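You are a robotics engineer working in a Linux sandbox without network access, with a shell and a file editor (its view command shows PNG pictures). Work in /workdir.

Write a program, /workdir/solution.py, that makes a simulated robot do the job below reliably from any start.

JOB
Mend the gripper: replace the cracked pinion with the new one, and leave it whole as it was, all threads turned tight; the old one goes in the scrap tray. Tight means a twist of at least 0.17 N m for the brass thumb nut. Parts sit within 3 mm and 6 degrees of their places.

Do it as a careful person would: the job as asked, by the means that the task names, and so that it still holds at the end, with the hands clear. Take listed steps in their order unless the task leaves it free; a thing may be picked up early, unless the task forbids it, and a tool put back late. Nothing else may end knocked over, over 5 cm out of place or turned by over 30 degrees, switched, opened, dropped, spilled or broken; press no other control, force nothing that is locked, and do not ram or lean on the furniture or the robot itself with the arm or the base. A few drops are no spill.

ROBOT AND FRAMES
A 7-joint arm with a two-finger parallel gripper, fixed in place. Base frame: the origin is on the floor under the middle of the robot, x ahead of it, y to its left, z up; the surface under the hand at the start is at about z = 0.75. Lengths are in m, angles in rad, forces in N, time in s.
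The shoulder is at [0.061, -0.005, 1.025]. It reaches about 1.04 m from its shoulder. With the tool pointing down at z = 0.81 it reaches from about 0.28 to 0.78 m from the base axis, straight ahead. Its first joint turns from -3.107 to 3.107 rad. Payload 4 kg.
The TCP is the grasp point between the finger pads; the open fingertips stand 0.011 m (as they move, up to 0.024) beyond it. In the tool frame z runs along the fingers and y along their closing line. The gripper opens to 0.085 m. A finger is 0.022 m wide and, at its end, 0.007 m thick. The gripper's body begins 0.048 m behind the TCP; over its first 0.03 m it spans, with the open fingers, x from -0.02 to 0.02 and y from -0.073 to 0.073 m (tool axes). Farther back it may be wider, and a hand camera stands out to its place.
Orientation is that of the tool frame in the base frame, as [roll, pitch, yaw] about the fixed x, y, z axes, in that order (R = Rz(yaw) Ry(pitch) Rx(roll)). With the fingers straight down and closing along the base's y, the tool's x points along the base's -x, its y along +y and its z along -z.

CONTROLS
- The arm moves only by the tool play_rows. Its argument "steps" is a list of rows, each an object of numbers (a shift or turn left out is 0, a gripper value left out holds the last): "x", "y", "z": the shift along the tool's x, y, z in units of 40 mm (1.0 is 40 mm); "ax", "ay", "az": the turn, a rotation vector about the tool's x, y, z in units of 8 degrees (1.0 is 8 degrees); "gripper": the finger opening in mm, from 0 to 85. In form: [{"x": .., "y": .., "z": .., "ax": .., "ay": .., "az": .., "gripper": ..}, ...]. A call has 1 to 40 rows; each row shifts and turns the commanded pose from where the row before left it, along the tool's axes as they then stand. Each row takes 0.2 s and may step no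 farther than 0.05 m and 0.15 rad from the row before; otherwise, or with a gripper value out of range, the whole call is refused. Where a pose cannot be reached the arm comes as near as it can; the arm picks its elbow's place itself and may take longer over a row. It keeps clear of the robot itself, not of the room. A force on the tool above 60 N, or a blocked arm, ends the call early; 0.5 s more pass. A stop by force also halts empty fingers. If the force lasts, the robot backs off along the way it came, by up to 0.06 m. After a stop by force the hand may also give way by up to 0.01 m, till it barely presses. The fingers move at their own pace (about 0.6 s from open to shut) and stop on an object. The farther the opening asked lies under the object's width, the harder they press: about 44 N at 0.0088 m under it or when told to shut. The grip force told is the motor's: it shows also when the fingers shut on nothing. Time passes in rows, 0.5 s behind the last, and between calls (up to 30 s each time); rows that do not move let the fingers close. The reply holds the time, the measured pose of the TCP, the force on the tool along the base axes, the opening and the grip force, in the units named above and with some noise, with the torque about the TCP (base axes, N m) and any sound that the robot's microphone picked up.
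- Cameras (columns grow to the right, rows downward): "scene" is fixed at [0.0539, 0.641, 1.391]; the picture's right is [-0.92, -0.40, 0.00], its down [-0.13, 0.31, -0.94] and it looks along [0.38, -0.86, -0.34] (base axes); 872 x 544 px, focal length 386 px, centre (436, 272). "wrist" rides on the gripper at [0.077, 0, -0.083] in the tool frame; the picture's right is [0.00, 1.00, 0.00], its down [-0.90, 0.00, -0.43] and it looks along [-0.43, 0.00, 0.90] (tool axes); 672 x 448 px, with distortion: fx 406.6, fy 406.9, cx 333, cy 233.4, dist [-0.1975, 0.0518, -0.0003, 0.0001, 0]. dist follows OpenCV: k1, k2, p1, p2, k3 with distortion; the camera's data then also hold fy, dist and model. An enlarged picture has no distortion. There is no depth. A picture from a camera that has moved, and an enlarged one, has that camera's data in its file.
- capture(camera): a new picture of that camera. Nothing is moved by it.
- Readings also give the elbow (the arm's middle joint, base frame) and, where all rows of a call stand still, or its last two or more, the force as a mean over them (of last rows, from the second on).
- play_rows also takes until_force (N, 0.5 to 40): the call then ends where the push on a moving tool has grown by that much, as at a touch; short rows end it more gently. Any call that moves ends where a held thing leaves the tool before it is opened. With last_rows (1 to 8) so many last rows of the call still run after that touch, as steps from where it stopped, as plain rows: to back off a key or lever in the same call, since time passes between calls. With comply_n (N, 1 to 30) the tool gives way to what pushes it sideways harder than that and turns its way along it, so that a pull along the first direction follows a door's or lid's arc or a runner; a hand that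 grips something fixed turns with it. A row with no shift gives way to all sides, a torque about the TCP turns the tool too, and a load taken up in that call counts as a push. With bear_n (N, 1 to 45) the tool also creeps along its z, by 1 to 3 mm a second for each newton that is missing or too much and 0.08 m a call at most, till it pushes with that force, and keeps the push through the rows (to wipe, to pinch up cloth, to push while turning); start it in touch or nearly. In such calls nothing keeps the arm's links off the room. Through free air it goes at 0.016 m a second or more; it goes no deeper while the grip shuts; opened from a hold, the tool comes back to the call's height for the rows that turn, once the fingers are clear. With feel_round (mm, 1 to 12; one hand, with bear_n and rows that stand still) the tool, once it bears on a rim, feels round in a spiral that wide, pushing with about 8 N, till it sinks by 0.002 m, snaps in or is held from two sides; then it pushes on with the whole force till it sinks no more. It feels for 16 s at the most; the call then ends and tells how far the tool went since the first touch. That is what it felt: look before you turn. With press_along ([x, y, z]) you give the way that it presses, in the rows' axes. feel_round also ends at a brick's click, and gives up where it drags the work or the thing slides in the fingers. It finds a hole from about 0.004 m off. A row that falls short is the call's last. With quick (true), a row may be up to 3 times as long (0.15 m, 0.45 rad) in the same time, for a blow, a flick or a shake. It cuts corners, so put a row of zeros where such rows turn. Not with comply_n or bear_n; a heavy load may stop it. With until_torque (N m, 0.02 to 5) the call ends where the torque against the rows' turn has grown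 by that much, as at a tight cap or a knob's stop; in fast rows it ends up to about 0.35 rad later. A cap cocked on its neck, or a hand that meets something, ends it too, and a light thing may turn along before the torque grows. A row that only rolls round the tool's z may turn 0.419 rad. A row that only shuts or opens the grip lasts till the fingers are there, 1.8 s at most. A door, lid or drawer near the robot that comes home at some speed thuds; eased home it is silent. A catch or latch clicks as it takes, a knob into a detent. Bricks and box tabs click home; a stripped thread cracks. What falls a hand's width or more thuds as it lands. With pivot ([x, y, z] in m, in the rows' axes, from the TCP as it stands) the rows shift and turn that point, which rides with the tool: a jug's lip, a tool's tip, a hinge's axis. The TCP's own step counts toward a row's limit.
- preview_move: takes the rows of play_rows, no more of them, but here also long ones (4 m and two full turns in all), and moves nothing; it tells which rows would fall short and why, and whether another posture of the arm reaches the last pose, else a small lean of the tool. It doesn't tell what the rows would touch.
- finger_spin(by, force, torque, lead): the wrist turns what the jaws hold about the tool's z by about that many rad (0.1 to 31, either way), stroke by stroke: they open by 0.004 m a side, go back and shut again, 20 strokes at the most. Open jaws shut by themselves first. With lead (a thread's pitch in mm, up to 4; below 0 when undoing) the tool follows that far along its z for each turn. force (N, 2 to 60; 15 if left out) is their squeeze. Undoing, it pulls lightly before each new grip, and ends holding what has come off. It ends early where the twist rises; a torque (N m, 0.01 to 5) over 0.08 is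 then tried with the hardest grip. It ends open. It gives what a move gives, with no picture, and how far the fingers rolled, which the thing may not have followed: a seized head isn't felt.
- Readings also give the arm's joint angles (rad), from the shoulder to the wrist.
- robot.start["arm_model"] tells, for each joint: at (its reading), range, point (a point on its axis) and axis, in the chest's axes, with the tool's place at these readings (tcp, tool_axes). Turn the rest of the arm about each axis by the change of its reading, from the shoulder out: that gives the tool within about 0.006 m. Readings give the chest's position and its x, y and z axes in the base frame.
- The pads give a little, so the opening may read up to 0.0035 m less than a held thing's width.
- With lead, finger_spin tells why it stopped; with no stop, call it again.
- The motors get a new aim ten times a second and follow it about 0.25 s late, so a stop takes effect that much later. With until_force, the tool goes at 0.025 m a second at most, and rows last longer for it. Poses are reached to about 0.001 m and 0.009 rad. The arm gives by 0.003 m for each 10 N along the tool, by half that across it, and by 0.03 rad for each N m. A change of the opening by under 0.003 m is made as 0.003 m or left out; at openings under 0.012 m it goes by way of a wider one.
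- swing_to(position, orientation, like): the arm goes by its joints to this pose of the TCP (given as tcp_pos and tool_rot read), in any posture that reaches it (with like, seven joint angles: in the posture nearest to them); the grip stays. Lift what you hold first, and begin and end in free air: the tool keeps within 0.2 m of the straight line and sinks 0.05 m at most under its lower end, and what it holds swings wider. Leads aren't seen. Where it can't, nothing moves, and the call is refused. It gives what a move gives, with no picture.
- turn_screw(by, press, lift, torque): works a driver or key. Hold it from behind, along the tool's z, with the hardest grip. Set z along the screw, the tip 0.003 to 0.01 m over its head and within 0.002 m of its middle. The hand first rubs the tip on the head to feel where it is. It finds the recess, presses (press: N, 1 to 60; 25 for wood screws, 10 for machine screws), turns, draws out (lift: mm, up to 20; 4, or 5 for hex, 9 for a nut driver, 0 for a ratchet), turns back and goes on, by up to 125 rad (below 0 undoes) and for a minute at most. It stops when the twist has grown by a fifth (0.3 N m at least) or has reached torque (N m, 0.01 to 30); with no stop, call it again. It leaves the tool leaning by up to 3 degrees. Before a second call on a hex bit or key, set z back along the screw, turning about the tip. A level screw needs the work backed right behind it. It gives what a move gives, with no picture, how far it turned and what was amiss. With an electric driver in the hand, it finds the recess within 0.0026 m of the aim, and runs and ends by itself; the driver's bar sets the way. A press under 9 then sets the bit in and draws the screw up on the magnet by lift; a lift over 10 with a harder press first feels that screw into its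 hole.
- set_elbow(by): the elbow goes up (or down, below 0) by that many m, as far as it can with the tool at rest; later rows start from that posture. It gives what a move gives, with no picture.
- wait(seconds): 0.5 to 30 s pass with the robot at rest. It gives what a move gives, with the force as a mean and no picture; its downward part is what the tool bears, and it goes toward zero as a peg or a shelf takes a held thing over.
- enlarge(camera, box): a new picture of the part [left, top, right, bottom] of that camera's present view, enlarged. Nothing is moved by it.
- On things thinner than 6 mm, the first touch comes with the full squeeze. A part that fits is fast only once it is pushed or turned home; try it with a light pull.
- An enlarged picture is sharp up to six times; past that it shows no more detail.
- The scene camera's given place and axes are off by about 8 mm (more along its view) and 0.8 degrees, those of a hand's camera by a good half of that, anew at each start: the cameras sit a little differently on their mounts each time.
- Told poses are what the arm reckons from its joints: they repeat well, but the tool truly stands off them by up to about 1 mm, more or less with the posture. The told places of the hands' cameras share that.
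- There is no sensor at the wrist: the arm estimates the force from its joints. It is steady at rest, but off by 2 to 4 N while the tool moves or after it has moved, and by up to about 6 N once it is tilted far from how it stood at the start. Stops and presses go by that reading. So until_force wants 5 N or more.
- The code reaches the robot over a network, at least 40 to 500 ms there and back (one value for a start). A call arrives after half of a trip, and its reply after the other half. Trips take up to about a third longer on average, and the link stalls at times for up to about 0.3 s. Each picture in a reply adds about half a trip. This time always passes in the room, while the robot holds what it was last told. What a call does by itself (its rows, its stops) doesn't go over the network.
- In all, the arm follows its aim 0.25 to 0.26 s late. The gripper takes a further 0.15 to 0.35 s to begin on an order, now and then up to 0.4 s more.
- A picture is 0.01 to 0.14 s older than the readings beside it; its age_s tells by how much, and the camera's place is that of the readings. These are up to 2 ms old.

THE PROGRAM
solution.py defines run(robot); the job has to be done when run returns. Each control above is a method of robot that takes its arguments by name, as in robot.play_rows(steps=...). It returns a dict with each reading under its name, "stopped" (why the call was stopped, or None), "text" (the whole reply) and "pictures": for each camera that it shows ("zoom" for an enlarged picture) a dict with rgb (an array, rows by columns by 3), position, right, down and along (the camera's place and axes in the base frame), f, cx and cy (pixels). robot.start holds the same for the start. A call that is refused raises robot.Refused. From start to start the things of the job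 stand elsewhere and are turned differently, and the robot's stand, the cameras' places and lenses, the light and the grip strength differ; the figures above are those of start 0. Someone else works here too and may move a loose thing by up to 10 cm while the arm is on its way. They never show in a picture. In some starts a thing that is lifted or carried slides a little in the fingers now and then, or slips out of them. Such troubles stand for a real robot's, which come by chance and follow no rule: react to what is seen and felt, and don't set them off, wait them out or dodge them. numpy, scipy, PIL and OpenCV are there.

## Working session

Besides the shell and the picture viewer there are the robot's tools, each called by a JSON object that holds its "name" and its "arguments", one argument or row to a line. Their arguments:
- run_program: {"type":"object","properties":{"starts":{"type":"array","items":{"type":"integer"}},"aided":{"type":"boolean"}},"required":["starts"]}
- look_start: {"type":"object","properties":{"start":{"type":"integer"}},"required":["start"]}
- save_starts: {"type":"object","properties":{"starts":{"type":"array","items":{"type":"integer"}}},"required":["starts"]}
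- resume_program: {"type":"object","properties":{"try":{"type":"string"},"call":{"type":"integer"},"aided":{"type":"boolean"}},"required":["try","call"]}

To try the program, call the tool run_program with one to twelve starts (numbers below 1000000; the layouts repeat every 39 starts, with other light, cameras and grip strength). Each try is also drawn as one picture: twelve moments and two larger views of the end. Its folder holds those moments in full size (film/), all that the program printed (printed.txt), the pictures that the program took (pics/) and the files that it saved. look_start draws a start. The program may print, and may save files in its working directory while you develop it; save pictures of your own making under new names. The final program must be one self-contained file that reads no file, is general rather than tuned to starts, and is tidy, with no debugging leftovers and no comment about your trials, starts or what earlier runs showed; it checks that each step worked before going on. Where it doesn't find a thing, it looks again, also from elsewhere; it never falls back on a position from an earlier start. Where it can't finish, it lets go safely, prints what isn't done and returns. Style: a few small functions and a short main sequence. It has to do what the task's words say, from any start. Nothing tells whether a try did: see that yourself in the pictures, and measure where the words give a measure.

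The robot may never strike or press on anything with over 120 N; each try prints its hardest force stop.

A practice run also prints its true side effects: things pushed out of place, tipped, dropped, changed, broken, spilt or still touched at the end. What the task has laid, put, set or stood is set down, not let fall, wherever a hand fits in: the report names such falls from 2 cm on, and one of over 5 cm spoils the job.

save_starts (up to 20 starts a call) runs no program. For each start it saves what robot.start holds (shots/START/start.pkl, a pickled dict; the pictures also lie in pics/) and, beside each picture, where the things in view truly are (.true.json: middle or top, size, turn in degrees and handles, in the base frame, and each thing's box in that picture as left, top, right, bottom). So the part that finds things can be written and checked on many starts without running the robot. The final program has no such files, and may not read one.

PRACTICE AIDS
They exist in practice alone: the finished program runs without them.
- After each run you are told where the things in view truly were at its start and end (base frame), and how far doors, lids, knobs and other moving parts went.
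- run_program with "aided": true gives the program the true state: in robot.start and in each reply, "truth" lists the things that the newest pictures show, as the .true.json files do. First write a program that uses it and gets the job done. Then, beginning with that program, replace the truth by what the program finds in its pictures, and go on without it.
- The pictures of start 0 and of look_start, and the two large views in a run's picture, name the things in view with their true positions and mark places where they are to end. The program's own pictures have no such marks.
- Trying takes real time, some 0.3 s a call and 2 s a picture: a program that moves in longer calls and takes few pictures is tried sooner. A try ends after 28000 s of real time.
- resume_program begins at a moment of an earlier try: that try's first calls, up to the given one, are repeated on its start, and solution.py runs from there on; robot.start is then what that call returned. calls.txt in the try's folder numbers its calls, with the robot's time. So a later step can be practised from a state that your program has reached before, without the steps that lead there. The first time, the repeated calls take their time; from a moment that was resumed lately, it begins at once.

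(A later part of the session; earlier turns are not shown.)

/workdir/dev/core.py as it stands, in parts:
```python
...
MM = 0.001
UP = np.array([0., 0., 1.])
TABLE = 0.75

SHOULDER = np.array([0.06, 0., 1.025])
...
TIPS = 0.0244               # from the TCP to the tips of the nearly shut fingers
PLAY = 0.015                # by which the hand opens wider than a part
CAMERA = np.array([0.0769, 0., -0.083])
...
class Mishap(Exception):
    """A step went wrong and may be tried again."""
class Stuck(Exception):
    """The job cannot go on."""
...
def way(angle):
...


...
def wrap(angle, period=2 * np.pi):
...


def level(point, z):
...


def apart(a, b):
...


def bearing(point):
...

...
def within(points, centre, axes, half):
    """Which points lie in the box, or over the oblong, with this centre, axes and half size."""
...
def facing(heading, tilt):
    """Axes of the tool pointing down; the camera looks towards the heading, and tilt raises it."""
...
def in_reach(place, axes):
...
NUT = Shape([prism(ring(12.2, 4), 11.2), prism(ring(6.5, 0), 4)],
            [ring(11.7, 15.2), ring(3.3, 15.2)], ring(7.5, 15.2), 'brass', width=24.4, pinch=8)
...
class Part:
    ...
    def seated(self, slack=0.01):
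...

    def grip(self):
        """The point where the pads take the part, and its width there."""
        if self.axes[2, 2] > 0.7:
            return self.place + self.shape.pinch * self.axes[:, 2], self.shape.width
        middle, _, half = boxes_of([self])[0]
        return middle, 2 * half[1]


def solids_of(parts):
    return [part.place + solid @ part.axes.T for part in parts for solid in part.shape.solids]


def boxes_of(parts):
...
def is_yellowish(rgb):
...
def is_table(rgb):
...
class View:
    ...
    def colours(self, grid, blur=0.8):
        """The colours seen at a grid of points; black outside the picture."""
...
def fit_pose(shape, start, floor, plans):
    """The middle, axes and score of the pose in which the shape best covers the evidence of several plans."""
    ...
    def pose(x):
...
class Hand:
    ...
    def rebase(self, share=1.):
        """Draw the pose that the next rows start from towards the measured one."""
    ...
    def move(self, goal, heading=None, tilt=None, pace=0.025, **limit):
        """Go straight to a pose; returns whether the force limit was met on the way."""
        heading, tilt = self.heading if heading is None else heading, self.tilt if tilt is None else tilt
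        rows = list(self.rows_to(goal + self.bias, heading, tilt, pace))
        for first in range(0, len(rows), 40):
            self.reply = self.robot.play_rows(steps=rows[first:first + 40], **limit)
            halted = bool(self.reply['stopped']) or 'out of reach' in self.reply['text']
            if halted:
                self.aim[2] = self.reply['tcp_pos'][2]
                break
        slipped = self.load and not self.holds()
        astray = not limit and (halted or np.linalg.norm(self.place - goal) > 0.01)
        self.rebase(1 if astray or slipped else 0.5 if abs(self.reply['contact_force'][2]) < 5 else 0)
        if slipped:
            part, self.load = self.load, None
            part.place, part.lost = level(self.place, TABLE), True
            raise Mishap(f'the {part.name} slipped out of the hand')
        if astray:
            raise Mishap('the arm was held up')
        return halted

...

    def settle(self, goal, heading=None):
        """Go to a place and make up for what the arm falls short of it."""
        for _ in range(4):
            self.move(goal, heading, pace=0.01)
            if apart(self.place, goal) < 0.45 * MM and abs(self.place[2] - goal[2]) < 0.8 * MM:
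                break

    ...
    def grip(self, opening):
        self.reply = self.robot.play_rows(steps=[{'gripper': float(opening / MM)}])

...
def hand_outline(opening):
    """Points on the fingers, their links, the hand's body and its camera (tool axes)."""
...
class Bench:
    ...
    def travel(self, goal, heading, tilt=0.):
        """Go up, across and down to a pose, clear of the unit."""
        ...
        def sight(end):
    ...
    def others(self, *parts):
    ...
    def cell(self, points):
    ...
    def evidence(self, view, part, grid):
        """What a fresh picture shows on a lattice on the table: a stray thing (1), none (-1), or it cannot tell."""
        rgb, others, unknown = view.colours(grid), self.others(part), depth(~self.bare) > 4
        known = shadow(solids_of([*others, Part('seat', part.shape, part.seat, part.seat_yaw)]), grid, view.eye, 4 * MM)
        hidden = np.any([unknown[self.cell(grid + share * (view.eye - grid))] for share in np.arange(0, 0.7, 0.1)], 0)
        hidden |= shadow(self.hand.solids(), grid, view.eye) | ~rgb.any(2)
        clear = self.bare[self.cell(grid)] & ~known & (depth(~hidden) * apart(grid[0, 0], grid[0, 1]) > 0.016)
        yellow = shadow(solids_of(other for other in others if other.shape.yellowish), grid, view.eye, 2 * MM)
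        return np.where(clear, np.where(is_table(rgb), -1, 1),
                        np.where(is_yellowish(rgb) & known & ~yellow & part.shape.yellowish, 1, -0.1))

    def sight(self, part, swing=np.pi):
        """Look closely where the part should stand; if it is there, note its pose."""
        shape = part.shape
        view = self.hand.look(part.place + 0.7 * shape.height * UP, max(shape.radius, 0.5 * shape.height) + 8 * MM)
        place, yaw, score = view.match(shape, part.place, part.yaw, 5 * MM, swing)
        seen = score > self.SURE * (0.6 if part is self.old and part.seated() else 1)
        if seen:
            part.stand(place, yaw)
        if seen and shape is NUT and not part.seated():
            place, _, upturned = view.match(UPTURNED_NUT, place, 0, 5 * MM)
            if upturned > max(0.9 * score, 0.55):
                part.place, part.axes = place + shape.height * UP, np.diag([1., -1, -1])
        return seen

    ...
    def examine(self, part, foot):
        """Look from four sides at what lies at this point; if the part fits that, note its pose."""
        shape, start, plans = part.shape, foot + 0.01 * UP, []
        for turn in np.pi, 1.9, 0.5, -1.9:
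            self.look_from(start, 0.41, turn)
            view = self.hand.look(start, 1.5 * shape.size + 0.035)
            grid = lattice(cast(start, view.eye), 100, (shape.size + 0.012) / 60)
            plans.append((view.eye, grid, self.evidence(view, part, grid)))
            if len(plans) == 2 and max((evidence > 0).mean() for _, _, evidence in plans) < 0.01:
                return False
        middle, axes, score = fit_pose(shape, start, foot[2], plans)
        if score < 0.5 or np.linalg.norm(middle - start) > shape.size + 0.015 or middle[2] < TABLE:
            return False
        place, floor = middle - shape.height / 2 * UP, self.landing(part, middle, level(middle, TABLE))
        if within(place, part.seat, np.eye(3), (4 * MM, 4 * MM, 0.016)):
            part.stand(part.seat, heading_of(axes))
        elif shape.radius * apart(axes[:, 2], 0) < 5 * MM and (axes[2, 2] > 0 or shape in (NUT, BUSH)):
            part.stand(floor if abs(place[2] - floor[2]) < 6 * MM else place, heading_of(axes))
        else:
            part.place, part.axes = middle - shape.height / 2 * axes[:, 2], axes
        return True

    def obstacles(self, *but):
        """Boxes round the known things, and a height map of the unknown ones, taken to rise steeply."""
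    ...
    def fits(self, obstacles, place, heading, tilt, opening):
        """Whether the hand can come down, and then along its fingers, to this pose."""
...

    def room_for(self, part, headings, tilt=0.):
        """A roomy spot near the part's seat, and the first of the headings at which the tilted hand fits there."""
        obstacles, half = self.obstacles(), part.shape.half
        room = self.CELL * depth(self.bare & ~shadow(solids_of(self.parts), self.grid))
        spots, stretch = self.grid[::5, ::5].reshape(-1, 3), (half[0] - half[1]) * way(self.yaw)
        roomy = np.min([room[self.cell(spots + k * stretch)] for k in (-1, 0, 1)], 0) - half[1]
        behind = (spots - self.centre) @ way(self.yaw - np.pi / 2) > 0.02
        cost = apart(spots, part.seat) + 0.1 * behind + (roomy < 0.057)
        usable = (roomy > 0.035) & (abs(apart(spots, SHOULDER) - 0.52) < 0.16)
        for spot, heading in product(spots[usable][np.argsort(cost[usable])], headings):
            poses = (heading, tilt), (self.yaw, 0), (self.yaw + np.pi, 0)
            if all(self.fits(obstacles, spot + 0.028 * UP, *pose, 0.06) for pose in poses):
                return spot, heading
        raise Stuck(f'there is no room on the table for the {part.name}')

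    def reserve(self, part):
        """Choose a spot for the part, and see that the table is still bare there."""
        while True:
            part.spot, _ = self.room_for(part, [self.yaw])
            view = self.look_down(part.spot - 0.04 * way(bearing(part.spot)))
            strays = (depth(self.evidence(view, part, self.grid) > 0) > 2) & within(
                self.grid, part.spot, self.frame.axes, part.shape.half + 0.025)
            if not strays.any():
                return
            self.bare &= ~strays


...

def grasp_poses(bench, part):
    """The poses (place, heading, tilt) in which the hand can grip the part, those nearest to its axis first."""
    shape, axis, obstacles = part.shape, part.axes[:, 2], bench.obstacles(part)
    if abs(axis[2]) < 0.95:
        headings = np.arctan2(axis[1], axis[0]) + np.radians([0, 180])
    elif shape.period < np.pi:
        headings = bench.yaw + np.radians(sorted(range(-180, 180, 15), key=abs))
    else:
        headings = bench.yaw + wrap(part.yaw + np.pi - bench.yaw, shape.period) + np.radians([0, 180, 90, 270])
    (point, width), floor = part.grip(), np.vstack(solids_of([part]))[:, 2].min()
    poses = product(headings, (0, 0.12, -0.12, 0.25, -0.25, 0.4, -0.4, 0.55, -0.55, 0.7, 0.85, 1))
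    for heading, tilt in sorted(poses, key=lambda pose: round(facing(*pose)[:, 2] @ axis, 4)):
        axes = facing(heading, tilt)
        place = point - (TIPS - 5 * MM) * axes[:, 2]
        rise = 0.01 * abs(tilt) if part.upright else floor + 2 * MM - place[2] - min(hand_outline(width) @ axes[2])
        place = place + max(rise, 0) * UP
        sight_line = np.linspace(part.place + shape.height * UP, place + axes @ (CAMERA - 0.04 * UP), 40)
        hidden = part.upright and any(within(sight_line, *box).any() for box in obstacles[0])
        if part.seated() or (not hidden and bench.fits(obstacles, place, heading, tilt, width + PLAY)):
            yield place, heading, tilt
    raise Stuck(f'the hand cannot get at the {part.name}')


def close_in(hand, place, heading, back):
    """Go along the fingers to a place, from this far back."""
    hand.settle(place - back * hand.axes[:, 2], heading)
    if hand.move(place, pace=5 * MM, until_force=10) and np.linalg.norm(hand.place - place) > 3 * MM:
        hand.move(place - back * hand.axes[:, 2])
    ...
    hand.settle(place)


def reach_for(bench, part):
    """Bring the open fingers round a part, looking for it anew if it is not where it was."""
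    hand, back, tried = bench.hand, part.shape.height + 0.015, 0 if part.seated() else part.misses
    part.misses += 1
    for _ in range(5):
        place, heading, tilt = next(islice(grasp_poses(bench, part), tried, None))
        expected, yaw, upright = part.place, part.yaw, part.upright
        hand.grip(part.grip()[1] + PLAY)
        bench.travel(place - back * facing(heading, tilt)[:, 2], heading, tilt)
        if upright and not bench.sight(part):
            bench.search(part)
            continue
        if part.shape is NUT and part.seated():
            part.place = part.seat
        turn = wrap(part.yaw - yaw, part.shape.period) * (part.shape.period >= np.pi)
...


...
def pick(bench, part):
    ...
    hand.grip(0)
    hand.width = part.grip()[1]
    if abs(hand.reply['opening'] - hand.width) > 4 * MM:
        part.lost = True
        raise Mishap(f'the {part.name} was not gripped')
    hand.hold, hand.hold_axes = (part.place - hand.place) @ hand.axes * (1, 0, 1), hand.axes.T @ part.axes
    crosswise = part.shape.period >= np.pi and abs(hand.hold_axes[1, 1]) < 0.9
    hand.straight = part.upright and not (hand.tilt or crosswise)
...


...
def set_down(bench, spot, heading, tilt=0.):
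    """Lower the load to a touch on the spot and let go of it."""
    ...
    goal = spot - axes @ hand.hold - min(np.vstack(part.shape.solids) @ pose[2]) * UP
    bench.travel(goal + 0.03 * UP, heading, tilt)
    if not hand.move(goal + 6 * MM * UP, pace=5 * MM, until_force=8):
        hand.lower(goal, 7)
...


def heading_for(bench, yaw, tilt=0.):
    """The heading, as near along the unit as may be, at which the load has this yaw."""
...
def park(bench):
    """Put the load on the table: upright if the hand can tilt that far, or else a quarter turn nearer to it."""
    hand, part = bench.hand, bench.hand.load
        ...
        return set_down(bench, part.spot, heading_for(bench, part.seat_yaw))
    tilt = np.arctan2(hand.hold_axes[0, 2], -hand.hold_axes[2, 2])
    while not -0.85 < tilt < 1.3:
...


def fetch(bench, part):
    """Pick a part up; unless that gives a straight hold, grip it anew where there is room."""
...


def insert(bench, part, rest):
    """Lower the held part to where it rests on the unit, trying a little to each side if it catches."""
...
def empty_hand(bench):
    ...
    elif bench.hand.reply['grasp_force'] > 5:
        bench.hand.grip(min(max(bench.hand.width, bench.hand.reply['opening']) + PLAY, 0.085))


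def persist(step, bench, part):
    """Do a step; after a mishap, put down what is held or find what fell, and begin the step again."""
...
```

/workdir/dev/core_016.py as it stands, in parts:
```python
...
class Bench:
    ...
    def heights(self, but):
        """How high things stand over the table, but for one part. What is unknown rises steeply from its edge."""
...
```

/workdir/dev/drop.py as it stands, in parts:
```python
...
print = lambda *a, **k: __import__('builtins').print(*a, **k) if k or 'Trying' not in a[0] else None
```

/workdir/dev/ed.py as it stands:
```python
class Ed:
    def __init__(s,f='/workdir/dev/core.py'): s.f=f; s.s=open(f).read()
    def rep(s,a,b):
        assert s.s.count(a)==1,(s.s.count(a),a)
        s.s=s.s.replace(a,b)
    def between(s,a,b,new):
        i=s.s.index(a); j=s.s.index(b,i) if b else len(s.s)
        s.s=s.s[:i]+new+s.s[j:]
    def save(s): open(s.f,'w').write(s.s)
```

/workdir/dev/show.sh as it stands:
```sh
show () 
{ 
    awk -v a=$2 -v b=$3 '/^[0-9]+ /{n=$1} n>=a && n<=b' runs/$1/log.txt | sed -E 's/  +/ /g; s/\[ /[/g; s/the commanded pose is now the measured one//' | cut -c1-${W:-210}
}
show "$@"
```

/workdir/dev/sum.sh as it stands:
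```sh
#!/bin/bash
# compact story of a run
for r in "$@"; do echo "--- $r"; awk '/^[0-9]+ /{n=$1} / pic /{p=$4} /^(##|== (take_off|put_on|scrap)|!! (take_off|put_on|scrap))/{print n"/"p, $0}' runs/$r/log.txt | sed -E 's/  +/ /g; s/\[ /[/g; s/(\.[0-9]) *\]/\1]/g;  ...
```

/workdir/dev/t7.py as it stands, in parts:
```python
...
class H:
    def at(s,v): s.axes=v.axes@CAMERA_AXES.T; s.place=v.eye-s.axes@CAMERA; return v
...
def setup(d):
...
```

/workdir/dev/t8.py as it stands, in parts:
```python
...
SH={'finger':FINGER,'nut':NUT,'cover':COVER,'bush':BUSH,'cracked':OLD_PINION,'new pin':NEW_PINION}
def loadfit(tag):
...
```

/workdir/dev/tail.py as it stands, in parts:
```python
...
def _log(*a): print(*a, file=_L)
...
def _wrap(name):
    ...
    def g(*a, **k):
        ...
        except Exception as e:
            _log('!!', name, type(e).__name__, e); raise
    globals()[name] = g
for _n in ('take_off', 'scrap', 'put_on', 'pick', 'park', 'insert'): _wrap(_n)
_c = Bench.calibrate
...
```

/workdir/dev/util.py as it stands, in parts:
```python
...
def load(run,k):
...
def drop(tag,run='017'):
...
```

View /tmp/a.png

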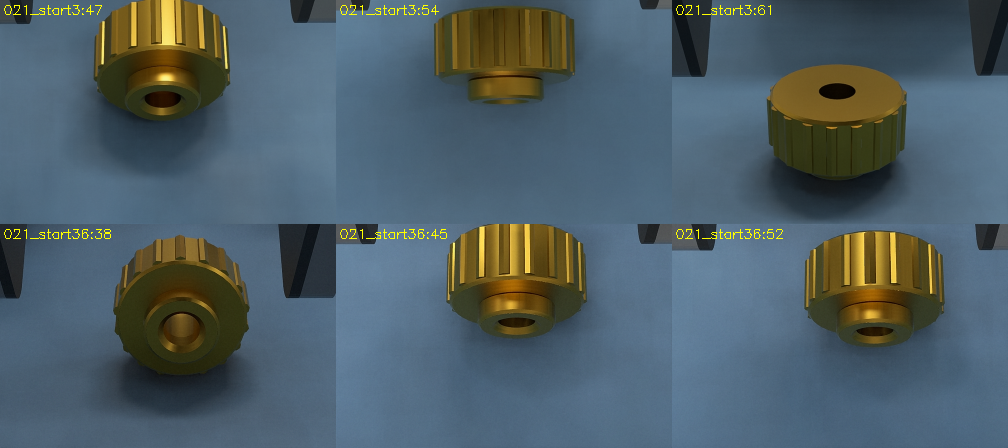

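```bash
cd /workdir && W=250 dev/show.sh 021_start36 346 356 | grep -E "^!!|left the|g0"; W=200 dev/show.sh 021_start12 112 115 | tail -6; cd dev; python3 - <<'EOF'
from t8 import *
for tag in '021_start12:545 021_start12:593 021_start18:355 021_start18:384 021_start3:161 021_start12:229 021_start3:475'.split():
    name,start,floor,plans,r,truth=loadfit(tag); sh=SH[name]
    t=min([t for t in truth if name in t['name']],key=lambda t:apart(np.array(t['centre']),start))
    out=[]
    for neg in -0.3,-0.6:
        m,A,s=fit_pose(sh,start,floor,[(e,g,np.where(abs(ev)>0.5,ev,neg)) for e,g,ev in plans])
        out.append('%.2f tilt %.0f err %s'%(s,np.degrees(np.arccos(A[2,2])),(m-t['centre'])*1000))
    print(tag,name,t['tilt'],out)
EOF
```

```text
350 play g0 t 680.7 [429. -509.2 774.8] e [-0.1 0. 0.1] [-1. -1. -1.] F [-0.5 0.5 0.8] op 23.6 42 q [1.1 -2.1] 
353 play 5 t 689.3 [421.8 -444.7 827.2] e [0.1 0.5 20.6] [5. 3. 1.] F [0.1 -0.6 -0.4] op 0.0 32 q [-0.5 0.5] ['heard: thud', 'stopped in row 5: the held thing left the tool; ']
354 play g0 t 690.1 [421.8 -444.7 827.2] e [0.1 0.5 0. ] [5. 3. 1.] F [-0.2 -1.5 -0.3] op 0.0 32 q [-0.5 0.5] 
!! park Mishap the thumb nut slipped out of the hand
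!! take_off Mishap the thumb nut slipped out of the hand
113 play g0 t 177.3 [510.8 -246. 829.1] e [0.1 -0.4 21.5] [3. -0. -4.] F [-0.7 -0.3 1.2] op 19.1 36 q [0.3 -1.7] 
114 play 1 t 178.1 [512.7 -248.2 827.5] e [2. -2.6 19.9] [-4. -11. -4.] F [-8.5 3. 35.6] op 19.1 37 q [0.3 -1.7] 
115 play g0 t 178.9 [512.8 -248.3 827.5] e [2.1 -2.7 19.9] [-4. -11. -4.] F [-8.2 2.8 35.3] op 19.1 37 q [0.3 -1.7] 
!! park Mishap the arm was held up
!! take_off Mishap the arm was held up
== park
021_start12:545 cracked 101 ['0.84 tilt 100 err [-0.  1. -0.]', '0.79 tilt 99 err [-0.   1.  -0.1]']
021_start12:593 cracked 101 ['0.84 tilt 98 err [ 0.1  1.1 -0.1]', '0.79 tilt 101 err [ 0.   1.  -0.3]']
021_start18:355 bush 90 ['0.91 tilt 90 err [ 0.4  0.3 -0.3]', '0.88 tilt 90 err [ 0.3  0.3 -0.4]']
021_start18:384 bush 90 ['0.94 tilt 92 err [0.1 0.2 0.1]', '0.91 tilt 91 err [ 0.2  0.1 -0. ]']
021_start3:161 nut 0 ['0.91 tilt 176 err [0.3 0.  4.4]', '0.90 tilt 177 err [0.3 0.  4.2]']
021_start12:229 nut 0 ['0.89 tilt 43 err [-0.2 -1.2 -3.1]', '0.86 tilt 45 err [-1.3 -1.3 -3. ]']
021_start3:475 bush 0 ['0.06 tilt 66 err [  56.4  231.8 -504. ]', '0.03 tilt 111 err [  60.1  231.9 -505.4]']
```

```bash
cd /workdir && cat > /tmp/e7.py <<'EOF'
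import sys; sys.path.insert(0,'/workdir/dev')
from ed import Ed
e=Ed()
e.between('''    def grip(self):
        """The point''','''def solids_of''','''    def grip(self, heading):
        """The point where pads at this heading take the part, and its width there."""
        if self.axes[2, 2] > 0.7:
            return self.place + self.shape.pinch * self.axes[:, 2], self.shape.width
        bulk, across = boxes_of([self])[0][0], way(heading + np.pi / 2)
        extent = (np.vstack(solids_of([self])) - bulk) @ across
        return bulk + (extent.min() + extent.max()) / 2 * across, np.ptp(extent)


''')
e.between('''        slipped = self.load and''','''    def settle''','''        if self.load and self.reply['opening'] < self.width - 2 * MM:
            raise self.slip()
        if not limit and (halted or np.linalg.norm(self.place - goal) > 0.01):
            self.rebase()
            raise Mishap('the arm was held up')
        self.rebase(0.5 if abs(self.reply['contact_force'][2]) < 5 else 0)
        return halted

    def slip(self):
        """The mishap that the fingers have closed further: the load has slid, or it is gone."""
        self.grip(0)
        self.rebase()
        part, self.width, self.straight = self.load, self.reply['opening'], False
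        if self.width < 4 * MM:
            self.load, part.place, part.lost = None, level(self.place, TABLE), True
        return Mishap(f'the {part.name} slipped')

''')
e.rep("steps=[{'gripper': float(opening / MM)}]","steps=[{'gripper': float(min(opening / MM, 85))}]")
e.rep("bench.hand.grip(min(max(bench.hand.width, bench.hand.reply['opening']) + PLAY, 0.085))","bench.hand.grip(bench.hand.reply['opening'] + PLAY)")
e.rep("a stray thing (1), none (-1), or it cannot tell.","a stray thing (1), none (-1), or it cannot tell (0).")
e.between('''        return np.where(clear''','''    def sight(self, part''','''        return np.where(clear, np.where(is_table(rgb), -1, 1), is_yellowish(rgb) & known & ~yellow & part.shape.yellowish)

''')
e.rep('''        for turn in np.pi, 1.9, 0.5, -1.9:
''','''        doubt = -0.4 if shape.yellowish and foot[2] > TABLE + 0.05 else -0.1
        for turn in np.pi, 1.9, 0.5, -1.9:
''')
e.rep('''            plans.append((view.eye, grid, self.evidence(view, part, grid)))
''','''            evidence = self.evidence(view, part, grid)
            plans.append((view.eye, grid, np.where(evidence, evidence, doubt)))
''')
e.between('''    def room_for''','''        obstacles, half''','''    def room_for(self, part, choices=([],)):
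        """A roomy spot near the part's seat, and the first choice of hand poses (heading, tilt) that all fit there."""
''')
e.between('''        for spot, heading in product(spots[usable]''','''        raise Stuck(f'there is no room''','''        for spot, poses in product(spots[usable][np.argsort(cost[usable])], choices):
            if all(self.fits(obstacles, spot + 0.028 * UP, *pose, 0.06) for pose in [*poses, (self.yaw, 0), (self.yaw + np.pi, 0)]):
                return spot, poses
''')
e.rep("self.room_for(part, [self.yaw])","self.room_for(part)")
e.rep("np.arctan2(axis[1], axis[0]) + np.radians([0, 180])","np.arctan2(axis[1], axis[0]) + QUARTERS")
e.rep("shape.period) + np.radians([0, 180, 90, 270])","shape.period) + QUARTERS")
e.rep("TABLE = 0.75\n","QUARTERS = np.radians([0, 180, 90, 270])\nTABLE = 0.75\n")
e.rep("    (point, width), floor = part.grip(), np.vstack(solids_of([part]))[:, 2].min()\n","    floor = np.vstack(solids_of([part]))[:, 2].min()\n")
e.rep('''        axes = facing(heading, tilt)
        place = point''','''        axes, (point, width) = facing(heading, tilt), part.grip(heading)
        place = point''')
e.rep("key=lambda pose: round(facing(*pose)[:, 2] @ axis, 4)","key=lambda pose: round(facing(*pose)[:, 2] @ axis + 0.2 * abs(pose[1]), 4)")
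e.rep("(not hidden and bench.fits(","(width < 0.04 and not hidden and bench.fits(")
e.rep("hand.grip(part.grip()[1] + PLAY)","hand.grip(part.grip(heading)[1] + PLAY)")
e.rep('''    hand.width = part.grip()[1]
    if abs(hand.reply['opening'] - hand.width) > 4 * MM:
''','''    hand.width = hand.reply['opening']
    if abs(hand.width - part.grip(hand.heading)[1]) > 4 * MM:
''')
e.rep('''    hand.hold, hand.hold_axes = (part.place - hand.place) @ hand.axes * (1, 0, 1), hand.axes.T @ part.axes
''','''    hand.hold, hand.hold_axes = (part.place - hand.place) @ hand.axes * (1, 0, 1), hand.axes.T @ part.axes
''')
e.rep("    bench.travel(goal + 0.03 * UP, heading, tilt)\n","    bench.travel(goal + max(part.shape.height, 0.03) * UP, heading, tilt)\n")
e.between('''    tilt = np.arctan2(hand.hold_axes''','''def fetch''','''    axis = hand.hold_axes[:, 2]
    tilt = np.arctan2(axis[0], -axis[2]) if abs(axis[1]) < 0.7 else hand.tilt
    while not -0.85 < tilt < 1.3:
        tilt -= np.sign(tilt) * np.pi / 2
    tilt = np.clip(tilt, -0.55, 1)
    x, y, z = facing(0, tilt) @ axis
    choices = [[(heading, tilt)] + [(heading + np.arctan2(y, x), 1)] * int(z < 0.7)
               for heading in heading_for(bench, part.seat_yaw, tilt) + QUARTERS]
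    spot, poses = bench.room_for(part, choices)
    set_down(bench, spot, *poses[0])


''')
e.rep('''    """Put the load on the table: upright if the hand can tilt that far, or else a quarter turn nearer to it."""''',
'''    """Put the load on the table: upright if the hand can tilt that far, or else lying where a tilted hand can get at it."""''')
e.save()
EOF
python3 /tmp/e7.py; cat dev/core.py dev/tail.py dev/drop.py > solution.py; python3 -c "import runpy; runpy.run_path('solution.py')"
```

```text
(no output)
```

{"name": "run_program", "arguments": {
  "starts": [3,12,36,18],
  "aided": true
}}

```text
start 3: the program ran to its end; ended at 1796 s after 774 calls; force stops 0; side effects: none; picture: runs/022_start3/film.png
truly, at the start (base frame, m): new pinion middle [0.382, -0.447, 0.761], turned 16.0 degrees; gripper cover middle [0.506, -0.35, 0.834], turned -135.0 degrees; gripper finger middle [0.479, -0.376, 0.861], turned -135.0 degrees; brass thumb nut middle [0.562, -0.294, 0.832], turned -135.0 degrees; gripper finger middle [0.532, -0.324, 0.861], turned 45.0 degrees; brass thumb nut middle [0.449, -0.407, 0.832], turned -135.0 degrees; scrap tray top [0.236, -0.472, 0.754], turned -175.0 degrees
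truly, at the end (base frame, m): jaw rack middle [0.493, -0.35, 0.823], turned -135.0 degrees; gripper cover middle [0.506, -0.35, 0.834], turned -135.0 degrees; gripper finger middle [0.479, -0.377, 0.861], turned -135.0 degrees; brass thumb nut middle [0.562, -0.294, 0.832], turned 22.0 degrees; gripper finger middle [0.532, -0.324, 0.861], turned 45.0 degrees; brass thumb nut middle [0.449, -0.407, 0.832], turned 81.0 degrees; cracked pinion middle [0.237, -0.473, 0.765], turned -136.0 degrees; scrap tray top [0.236, -0.472, 0.754], turned -175.0 degrees; leaflet middle [0.698, -0.487, 0.883], turned -149.0 degrees; scrap tray middle [0.236, -0.472, 0.763], turned -175.0 degrees
The gripper is mended.

start 12: the program ran to its end; ended at 1725 s after 808 calls; force stops 0; side effects: none; picture: runs/022_start12/film.png
truly, at the start (base frame, m): new pinion middle [0.32, -0.423, 0.761], turned -26.0 degrees; gripper cover middle [0.541, -0.385, 0.834], turned -135.0 degrees; gripper finger middle [0.515, -0.412, 0.861], turned -135.0 degrees; brass thumb nut middle [0.598, -0.329, 0.832], turned -135.0 degrees; gripper finger middle [0.567, -0.359, 0.861], turned 45.0 degrees; brass thumb nut middle [0.484, -0.442, 0.832], turned -135.0 degrees; scrap tray top [0.253, -0.608, 0.754], turned -115.0 degrees
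truly, at the end (base frame, m): jaw rack middle [0.528, -0.386, 0.823], turned -135.0 degrees; gripper cover middle [0.541, -0.385, 0.834], turned -135.0 degrees; gripper finger middle [0.515, -0.412, 0.861], turned -135.0 degrees; brass thumb nut middle [0.598, -0.329, 0.832], turned -6.0 degrees; gripper finger middle [0.567, -0.359, 0.861], turned 45.0 degrees; brass thumb nut middle [0.484, -0.442, 0.832], turned -64.0 degrees; cracked pinion middle [0.253, -0.608, 0.765], turned -135.0 degrees; scrap tray top [0.253, -0.608, 0.754], turned -115.0 degrees; leaflet middle [0.701, -0.599, 0.883], turned -141.0 degrees; scrap tray middle [0.253, -0.608, 0.763], turned -115.0 degrees
The gripper is mended.

start 36: the program ran to its end; ended at 168 s after 107 calls; force stops 0; side effects: gripper finger0 on the floor; picture: runs/022_start36/film.png
truly, at the start (base frame, m): new pinion middle [0.136, -0.424, 0.761], turned -97.0 degrees; gripper cover middle [0.26, -0.555, 0.834], turned -180.0 degrees; gripper finger middle [0.223, -0.555, 0.861], turned -180.0 degrees; brass thumb nut middle [0.34, -0.555, 0.832], turned -180.0 degrees; gripper finger middle [0.297, -0.555, 0.861], turned 0.0 degrees; brass thumb nut middle [0.18, -0.555, 0.832], turned -180.0 degrees; scrap tray top [0.088, -0.578, 0.754], turned -33.0 degrees; scrap tray middle [0.088, -0.578, 0.763], turned -33.0 degrees
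truly, at the end (base frame, m): jaw rack middle [0.251, -0.546, 0.823], turned -180.0 degrees; new pinion middle [0.136, -0.424, 0.761], turned -97.0 degrees; gripper cover middle [0.26, -0.555, 0.834], turned -180.0 degrees; brass thumb nut middle [0.34, -0.555, 0.832], turned -180.0 degrees; gripper finger middle [0.297, -0.555, 0.861], turned 0.0 degrees; brass thumb nut middle [0.18, -0.555, 0.832], turned -180.0 degrees; scrap tray top [0.088, -0.578, 0.754], turned -33.0 degrees; scrap tray middle [0.088, -0.578, 0.763], turned -33.0 degrees; leaflet middle [0.157, -0.793, 0.883], turned 175.0 degrees
The gripper is not mended: the hand cannot get at the finger.

start 18: the program ran to its end; ended at 394 s after 191 calls; force stops 0; side effects: none; picture: runs/022_start18/film.png
truly, at the start (base frame, m): new pinion middle [0.524, -0.486, 0.761], turned 58.0 degrees; gripper cover middle [0.647, -0.35, 0.834], turned -135.0 degrees; gripper finger middle [0.621, -0.376, 0.861], turned -135.0 degrees; brass thumb nut middle [0.704, -0.294, 0.832], turned -135.0 degrees; gripper finger middle [0.673, -0.324, 0.861], turned 45.0 degrees; brass thumb nut middle [0.59, -0.407, 0.832], turned -135.0 degrees; scrap tray top [0.374, -0.586, 0.754], turned -145.0 degrees
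truly, at the end (base frame, m): jaw rack middle [0.634, -0.35, 0.823], turned -135.0 degrees; jaw rack middle [0.66, -0.351, 0.823], turned 45.0 degrees; new pinion middle [0.524, -0.486, 0.761], turned 58.0 degrees; gripper cover middle [0.647, -0.35, 0.834], turned -135.0 degrees; gripper finger middle [0.568, -0.249, 0.785], turned -135.0 degrees; brass thumb nut middle [0.71, -0.224, 0.762], turned 139.0 degrees; gripper finger middle [0.666, -0.191, 0.785], turned 45.0 degrees; brass thumb nut middle [0.59, -0.407, 0.832], turned -135.0 degrees; scrap tray top [0.374, -0.586, 0.754], turned -145.0 degrees
The gripper is not mended: the hand cannot get at the thumb nut.
```

```bash
cd /workdir; N=400 dev/sum.sh 022_start{3,12,36,18} | grep -v "== " | grep -v "slipped" | uniq -f3 | sed 's/## //; s/examine //'; W=150 dev/show.sh 022_start36 68 78 | cut -d'e' -f1-3 | cut -c1-100; cp runs/022_start36/film.png /tmp/f.png; python3 -c "
import cv2; im=cv2.imread('/tmp/f.png'); cv2.imwrite('/tmp/a.png', im[400:,:])"
```

```text
--- 022_start3
139/33 DROP thumb nut
161/38 thumb nut True 0.95 at [160.9 -1.9] true [161.4 -0.5 7. ] tilt 0 got 0 err [0.7 -0.9 0.6]
215/43 DROP thumb nut
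239/48 thumb nut True 0.87 at [-78.8 0.8] true [-79.8 -0.1 88. ] tilt 0 got 0 err [-0.2 -0.1 -6.4]
338/61 DROP cracked pinion
359/66 cracked pinion True 0.76 at [1.3 -1.4] true [0.8 -0. 70. ] tilt 0 got 0 err [-0.6 -0.6 0. ]
429/80 DROP bush
448/85 bush True 0.95 at [254.3 -5.5] true [254.7 -4.6 6. ] tilt 0 got 0 err [0.1 -0.9 0. ]
496/90 DROP thumb nut
515/95 thumb nut True 0.94 at [-164.2 106.8] true [-162.6 105.1 12. ] tilt 90 got 92 err [-0.6 -2. 0.3]
586/100 DROP thumb nut
606/105 thumb nut True 0.89 at [80. 0.6] true [80. 0.1 88. ] tilt 0 got 0 err [0. -0.1 -6.4]
690/112 DROP finger
709/117 finger True 0.79 at [54.3 88.8] true [63. 82.1 35. ] tilt 0 got 0 err [0.3 0.1 0. ]
--- 022_start12
85/32 DROP finger
170/41 DROP thumb nut
191/46 thumb nut True 0.92 at [123.3 0.6] true [123.8 0.6 7. ] tilt 0 got 0 err [-0.1 0.5 0.6]
291/57 DROP bush
310/62 bush True 0.93 at [-17.3 81.8] true [-19.1 79.7 6. ] tilt 0 got 0 err [-0.5 0.7 0. ]
383/75 DROP new pinion
402/80 new pinion True 0.85 at [-62.4 69.9] true [-62.2 67.6 11. ] tilt 0 got 0 err [0.2 1. 0. ]
435/83 DROP bush
454/88 bush True 0.92 at [-83.8 94.7] true [-84.1 92.4 6. ] tilt 0 got 0 err [-0.1 0.9 0. ]
483/91 DROP cover
502/96 cover True 0.86 at [-3. 225.3] true [-4.3 223.3 15. ] tilt 0 got 4 err [-0.5 0.4 1.9]
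554/102 DROP thumb nut
573/107 thumb nut True 0.94 at [-129.7 -2.3] true [-130.7 -2.4 7. ] tilt 0 got 0 err [0. 0.5 0.6]
615/110 DROP thumb nut
634/115 thumb nut True 0.9 at [120.3 14. ] true [119.6 13.3 7. ] tilt 180 got 0 err [-0.5 1.2 0.6]
665/121 thumb nut True 0.9 at [120.7 -2.3] true [120.3 -2.9 7. ] tilt 180 got 0 err [0.1 1.1 0.6]
686/123 !! put_on thumb nut does not stand where it was put
703/128 thumb nut True 0.94 at [122.4 186.8] true [120.9 184.5 12. ] tilt 90 got 91 err [1.9 1.9 0.3]
--- 022_start36
71/24 DROP finger
106/35 !! take_off Stuck the hand cannot get at the finger
--- 022_start18
69/24 DROP finger
89/29 finger True 0.78 at [-68. 122.1] true [-76.9 118.5 35. ] tilt 0 got 0 err [0.2 -0.5 -0. ]
167/37 DROP thumb nut
187/42 thumb nut True 0.93 at [133.9 43.7] true [133.7 44.7 12. ] tilt 90 got 90 err [-0.7 -1.1 -0. ]
190/43 !! take_off Stuck the hand cannot get at the thumb nut
68 play 2 t 106.6 [221.6 -555.3 853.3] e [-0.2 -0.2 0.1] [2. -0. 0.] F [-0.9 -0.6 1.5] op 41.0 0 q [
69 play g0 t 107.9 [221.6 -555.1 853.3] e [-0.1 0.1 0.1] [1. -0. 0.] F [-0.7 -0.5 1.3] op 25.8 42 q 
70 play 7 t 109.9 [221.7 -555.1 876. ] e [0. 0.1 0.8] [2. -0. 0.] F [-0.6 -2.3 -1.3] op 25.8 42 q [-
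== park
71 play 4 t 111.3 [221.4 -555.2 938.2] e [-0.3 -0.1 0.4] [2. -0. 0.] F [-0.5 -0.7 -1.2] op 25.8 42 q
## DROP finger
72 play 7 t 113.4 [227.8 -458.4 937.6] e [-1.4 -23.1 -0.2] [-2. 2. -2.] F [-0.6 -1.5 0.4] op 29.3 0 
73 play g0 t 114.6 [227.8 -458.5 937.6] e [-1.4 -23.2 -0.2] [-2. 2. -2.] F [-0.6 -1.4 0.4] op 0.0 31
74 play g0 t 115.5 [227.7 -458.5 937.6] e [-1.5 -23.2 -0.2] [-2. 2. -2.] F [-0.5 -1.4 0.4] op 0.0 31
!! park Mishap the finger slipp
!! take_off Mishap the fing
75 play g15 t 116.9 [227.7 -458.5 937.6] e [0. 0. 0.] [-0. -0. 0.] F [-0.6 -1.4 0.4] op 14.8 0 q [-0
76 play 13 t 120.2 [232.4 -473.1 1043.8] e [-0.4 -0.7 0.4] [2. -6. 1.] F [-1.1 0. 0.3] op 14.8 0 q [
77 play g85 t 121.8 [233. -472.8 1043.8] e [0.4 -0.1 0.2] [1. -4. 3.] F [-1. 0.2 0.2] op 84.7 0 q [-
78 capture pic 25 
 truth gripper finger [779. -129. -2.] 12.0 tilt 87
```

View /tmp/a.png

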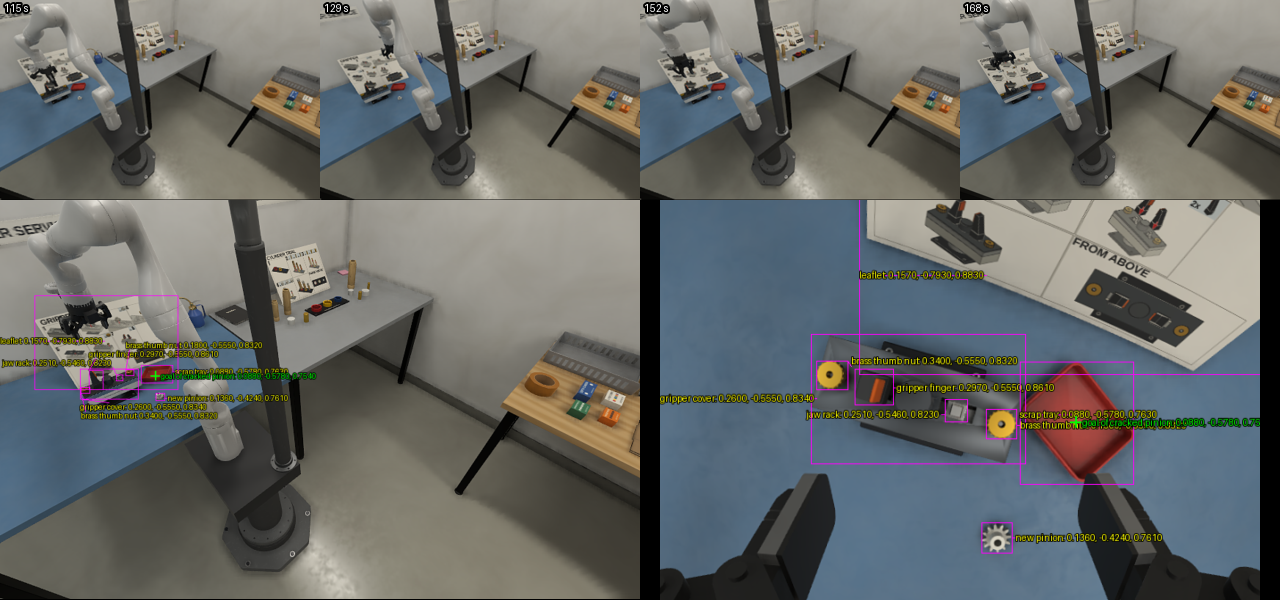

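```bash
cd /workdir/dev && python3 - <<'EOF'
from t8 import *
from t7 import setup
d=drop('18.2'); b,part=setup(d)
name,start,floor,plans,(m,A,s),truth=loadfit('022_start18:187')
part.place,part.axes=m-NUT.height/2*A[:,2],A; part.seat=b.at(0.08,0,0.074)
print(m,A[:,2].round(2).tolist(),'bearing',np.degrees(bearing(m)))
ob=b.obstacles(part)
for h in np.arctan2(A[1,2],A[0,2])+QUARTERS:
    pt,w=part.grip(h); axes=facing(h,0); place=pt-(TIPS-5*MM)*axes[:,2]
    P=place+hand_outline(w+PLAY)@axes.T
    print(round(np.degrees(h)),round(w*1000,1),in_reach(place,axes),(P[:,2]-TABLE-ob[1][b.cell(P)]).min(),[k for k,(c,a,hh) in enumerate(ob[0]) if within(P,c,a,hh+(0.002,0.002,0)).any()],b.fits(ob,place,h,0,w+PLAY))
im=np.dstack([b.bare*255]*3).astype(np.uint8); r,c=b.cell(m); cv2.circle(im,(int(c),int(r)),6,(0,0,255),1)
v=[load('022_start18',k) for k in range(1,30)]
import re
caps=[int(x) for x in re.findall(r'capture pic (\d+)',open('/workdir/runs/022_start18/log.txt').read())]; print(caps)
bare=np.any([is_table(load('022_start18',k).colours(b.grid)) for k in caps[2:8]],0)
im2=np.dstack([bare*255]*3).astype(np.uint8); cv2.circle(im2,(int(c),int(r)),6,(0,0,255),1)
cv2.imwrite('/tmp/a.png',np.hstack([im[100:500,100:500],im2[100:500,100:500],cv2.resize(load('022_start18',43).picture['rgb'][...,::-1],(600,400))]))
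EOF
```

```text
[ 0.7 -0.2  0.8] [-0.65, -0.76, 0.0] bearing -18.961272080019885
-131 24.4 True 0.006986504845411745 [] True
49 24.4 True 0.006986504845411745 [] True
-41 15.2 True 0.006986504845411745 [8, 20] False
139 15.2 True 0.006986504845411745 [8, 20] False
[1, 2, 11, 12, 13, 14, 15, 16, 17, 18, 19, 21, 23, 25, 30, 33, 36, 38, 43]
```

View /tmp/a.png

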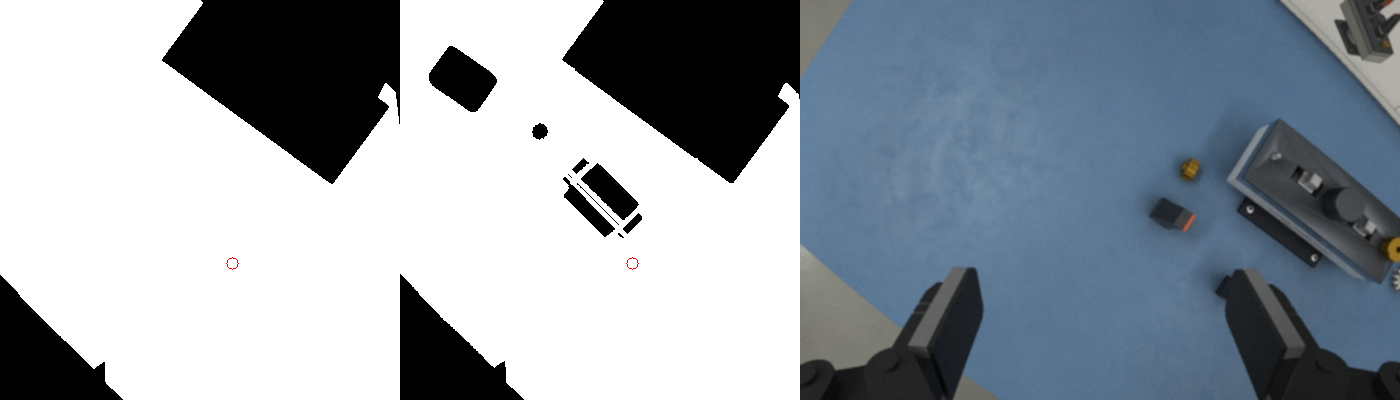

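```bash
cd /workdir && cat > /tmp/e8.py <<'EOF'
import sys; sys.path.insert(0,'/workdir/dev')
from ed import Ed
e=Ed()
e.between('''def grasp_poses''','''def close_in''','''def grasps(bench, part):
    """The ways (place, heading, tilt, opening) in which the hand can grip the part, those nearest to its axis first."""
    shape, axis, obstacles = part.shape, part.axes[:, 2], bench.obstacles(part)
    if abs(axis[2]) < 0.95:
        headings = np.arctan2(axis[1], axis[0]) + QUARTERS
    elif shape.period < np.pi:
        headings = bench.yaw + np.radians(sorted(range(-180, 180, 15), key=abs))
    else:
        headings = bench.yaw + wrap(part.yaw + np.pi - bench.yaw, shape.period) + QUARTERS
    poses = sorted(product(headings, (0, 0.12, -0.12, 0.25, -0.25, 0.4, -0.4, 0.55, -0.55, 0.7, 0.85, 1)),
                   key=lambda pose: round(facing(*pose)[:, 2] @ axis + 0.2 * abs(pose[1]), 4))
    for play, (heading, tilt) in product((PLAY, PLAY / 2), poses):
        axes, (point, width) = facing(heading, tilt), part.grip(heading)
        place = point - (TIPS - 5 * MM) * axes[:, 2]
        rise = 0.01 * abs(tilt) if part.upright else min(part.heights()) + 2 * MM - place[2] - min(hand_outline(width) @ axes[2])
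        place = place + max(rise, 0) * UP
        sight_line = np.linspace(part.place + shape.height * UP, place + axes @ (CAMERA - 0.04 * UP), 40)
        hidden = part.upright and any(within(sight_line, *box).any() for box in obstacles[0])
        if part.seated() or (width < 0.04 and not hidden and bench.fits(obstacles, place, heading, tilt, width + play)):
            yield place, heading, tilt, width + play


def make_room(bench, part):
    """Move the nearest taller part that was put on the table out of the way."""
    taller = [other for other in bench.others(part) if other.spot is not None
              and other.place[2] == TABLE and max(other.heights()) > max(part.heights()) and apart(other.place, part.place) < 0.12]
    if not taller:
        raise Stuck(f'the hand cannot get at the {part.name}')
    persist(take_off, bench, min(taller, key=lambda other: apart(other.place, part.place)))


''')
e.between('''    hand, back, tried =''','''        if upright and not''','''    hand, back, tried = bench.hand, part.shape.height + 0.015, 0 if part.seated() else part.misses
    part.misses += 1
    for _ in range(6):
        choices = list(islice(grasps(bench, part), tried + 1))
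        if not choices:
            make_room(bench, part)
            continue
        place, heading, tilt, opening = choices[-1]
        expected, yaw, upright = part.place, part.yaw, part.upright
        hand.grip(opening)
        bench.travel(place - back * facing(heading, tilt)[:, 2], heading, tilt)
''')
e.rep('''    def grip(self, heading):''','''    def heights(self):
        return np.vstack(solids_of([self]))[:, 2]

    def grip(self, heading):''')
e.save()
e=Ed('/workdir/dev/tail.py')
e.rep('''            _log('!!', name, type(e).__name__, e); raise''','''            _log('!!', name, type(e).__name__, e)
            if isinstance(e, Stuck): b = a[0]; _pk.dump(dict(centre=b.centre, yaw=b.yaw, bare=b.bare, parts=[(p.name, p.place, p.axes, p.seat, p.seat_yaw) for p in b.parts]), open('stuck.pkl', 'wb'))
            raise''')
e.save()
EOF
python3 /tmp/e8.py; cat dev/core.py dev/tail.py dev/drop.py > solution.py; python3 -c "import runpy; runpy.run_path('solution.py')"; W=170 dev/show.sh 022_start12 635 652 | grep -vE "play [0-9]+ t" | cut -c1-150
```

```text
635 play g39 t 1311.1 [687.9 -222.1 1047.4] e [0. 0.1 0.2] [2. 0. 0.] F [-0.9 -0.8 -1.2] op 39.8 0 q [-0.5 1. ] 
638 enlarge pic 116 [236.0, 216.0, 403.0, 327.0]
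 match nut score 0.52 [616.2 -289.5 750. ] 105.2 moved [0.6 0.3] span 5 grain 0.10 err [0.2 0.6 -0.4] 0.0
 match other score 0.69 [615.5 -290.1 750. ] 0.0 moved [-0.7 -0.6] span 5 grain 0.10 
639 play g39 t 1316.9 [615.7 -290.8 808.4] e [-0.2 -0.1 0.4] [-0. -1. -0.] F [-0.3 0.2 0. ] op 39.8 0 q [-0.5 1. ] 
644 play 6 10 t 1329.8 [624.7 -282.8 777.5] e [0.3 -0.6 0.2] [1. 1. 2.] F [0.9 1.4 1. ] op 39.8 0 q [0.6 -2.1] 
646 play g0 t 1332.0 [624.7 -282.5 777.5] e [0.1 -0.2 0.1] [1. 1. 1.] F [0.9 1.5 1.2] op 24.6 37 q [0.6 -2.1] 
== park
648 play g0 t 1334.5 [624.5 -282.2 858.1] e [-0.1 0.1 0. ] [10. 15. -3.] F [0.4 1.5 -0.7] op 0.0 30 q [0.6 -2. ] 
!! park Mishap the thumb nut slipped
!! put_on Mishap the thumb nut slipped
649 play g15 t 1335.7 [624.5 -282.1 858. ] e [0. 0.1 -0.1] [-0. 0. -0.] F [0.3 1.5 -0.9] op 14.8 0 q [0.6 -2. ] 
652 play g85 t 1343.3 [593.9 -266.2 1041.8] e [-0.2 0.3 0. ] [1. -1. 1.] F [0.1 -0.9 -3. ] op 85.0 0 q [-0.1 -0. ] 
```

```bash
cd /workdir && sed -i 's/max(0.9 \* score, 0.55)/max(0.85 * score, 0.45)/' dev/core.py && cat dev/core.py dev/tail.py dev/drop.py > solution.py
```

```text
(no output)
```

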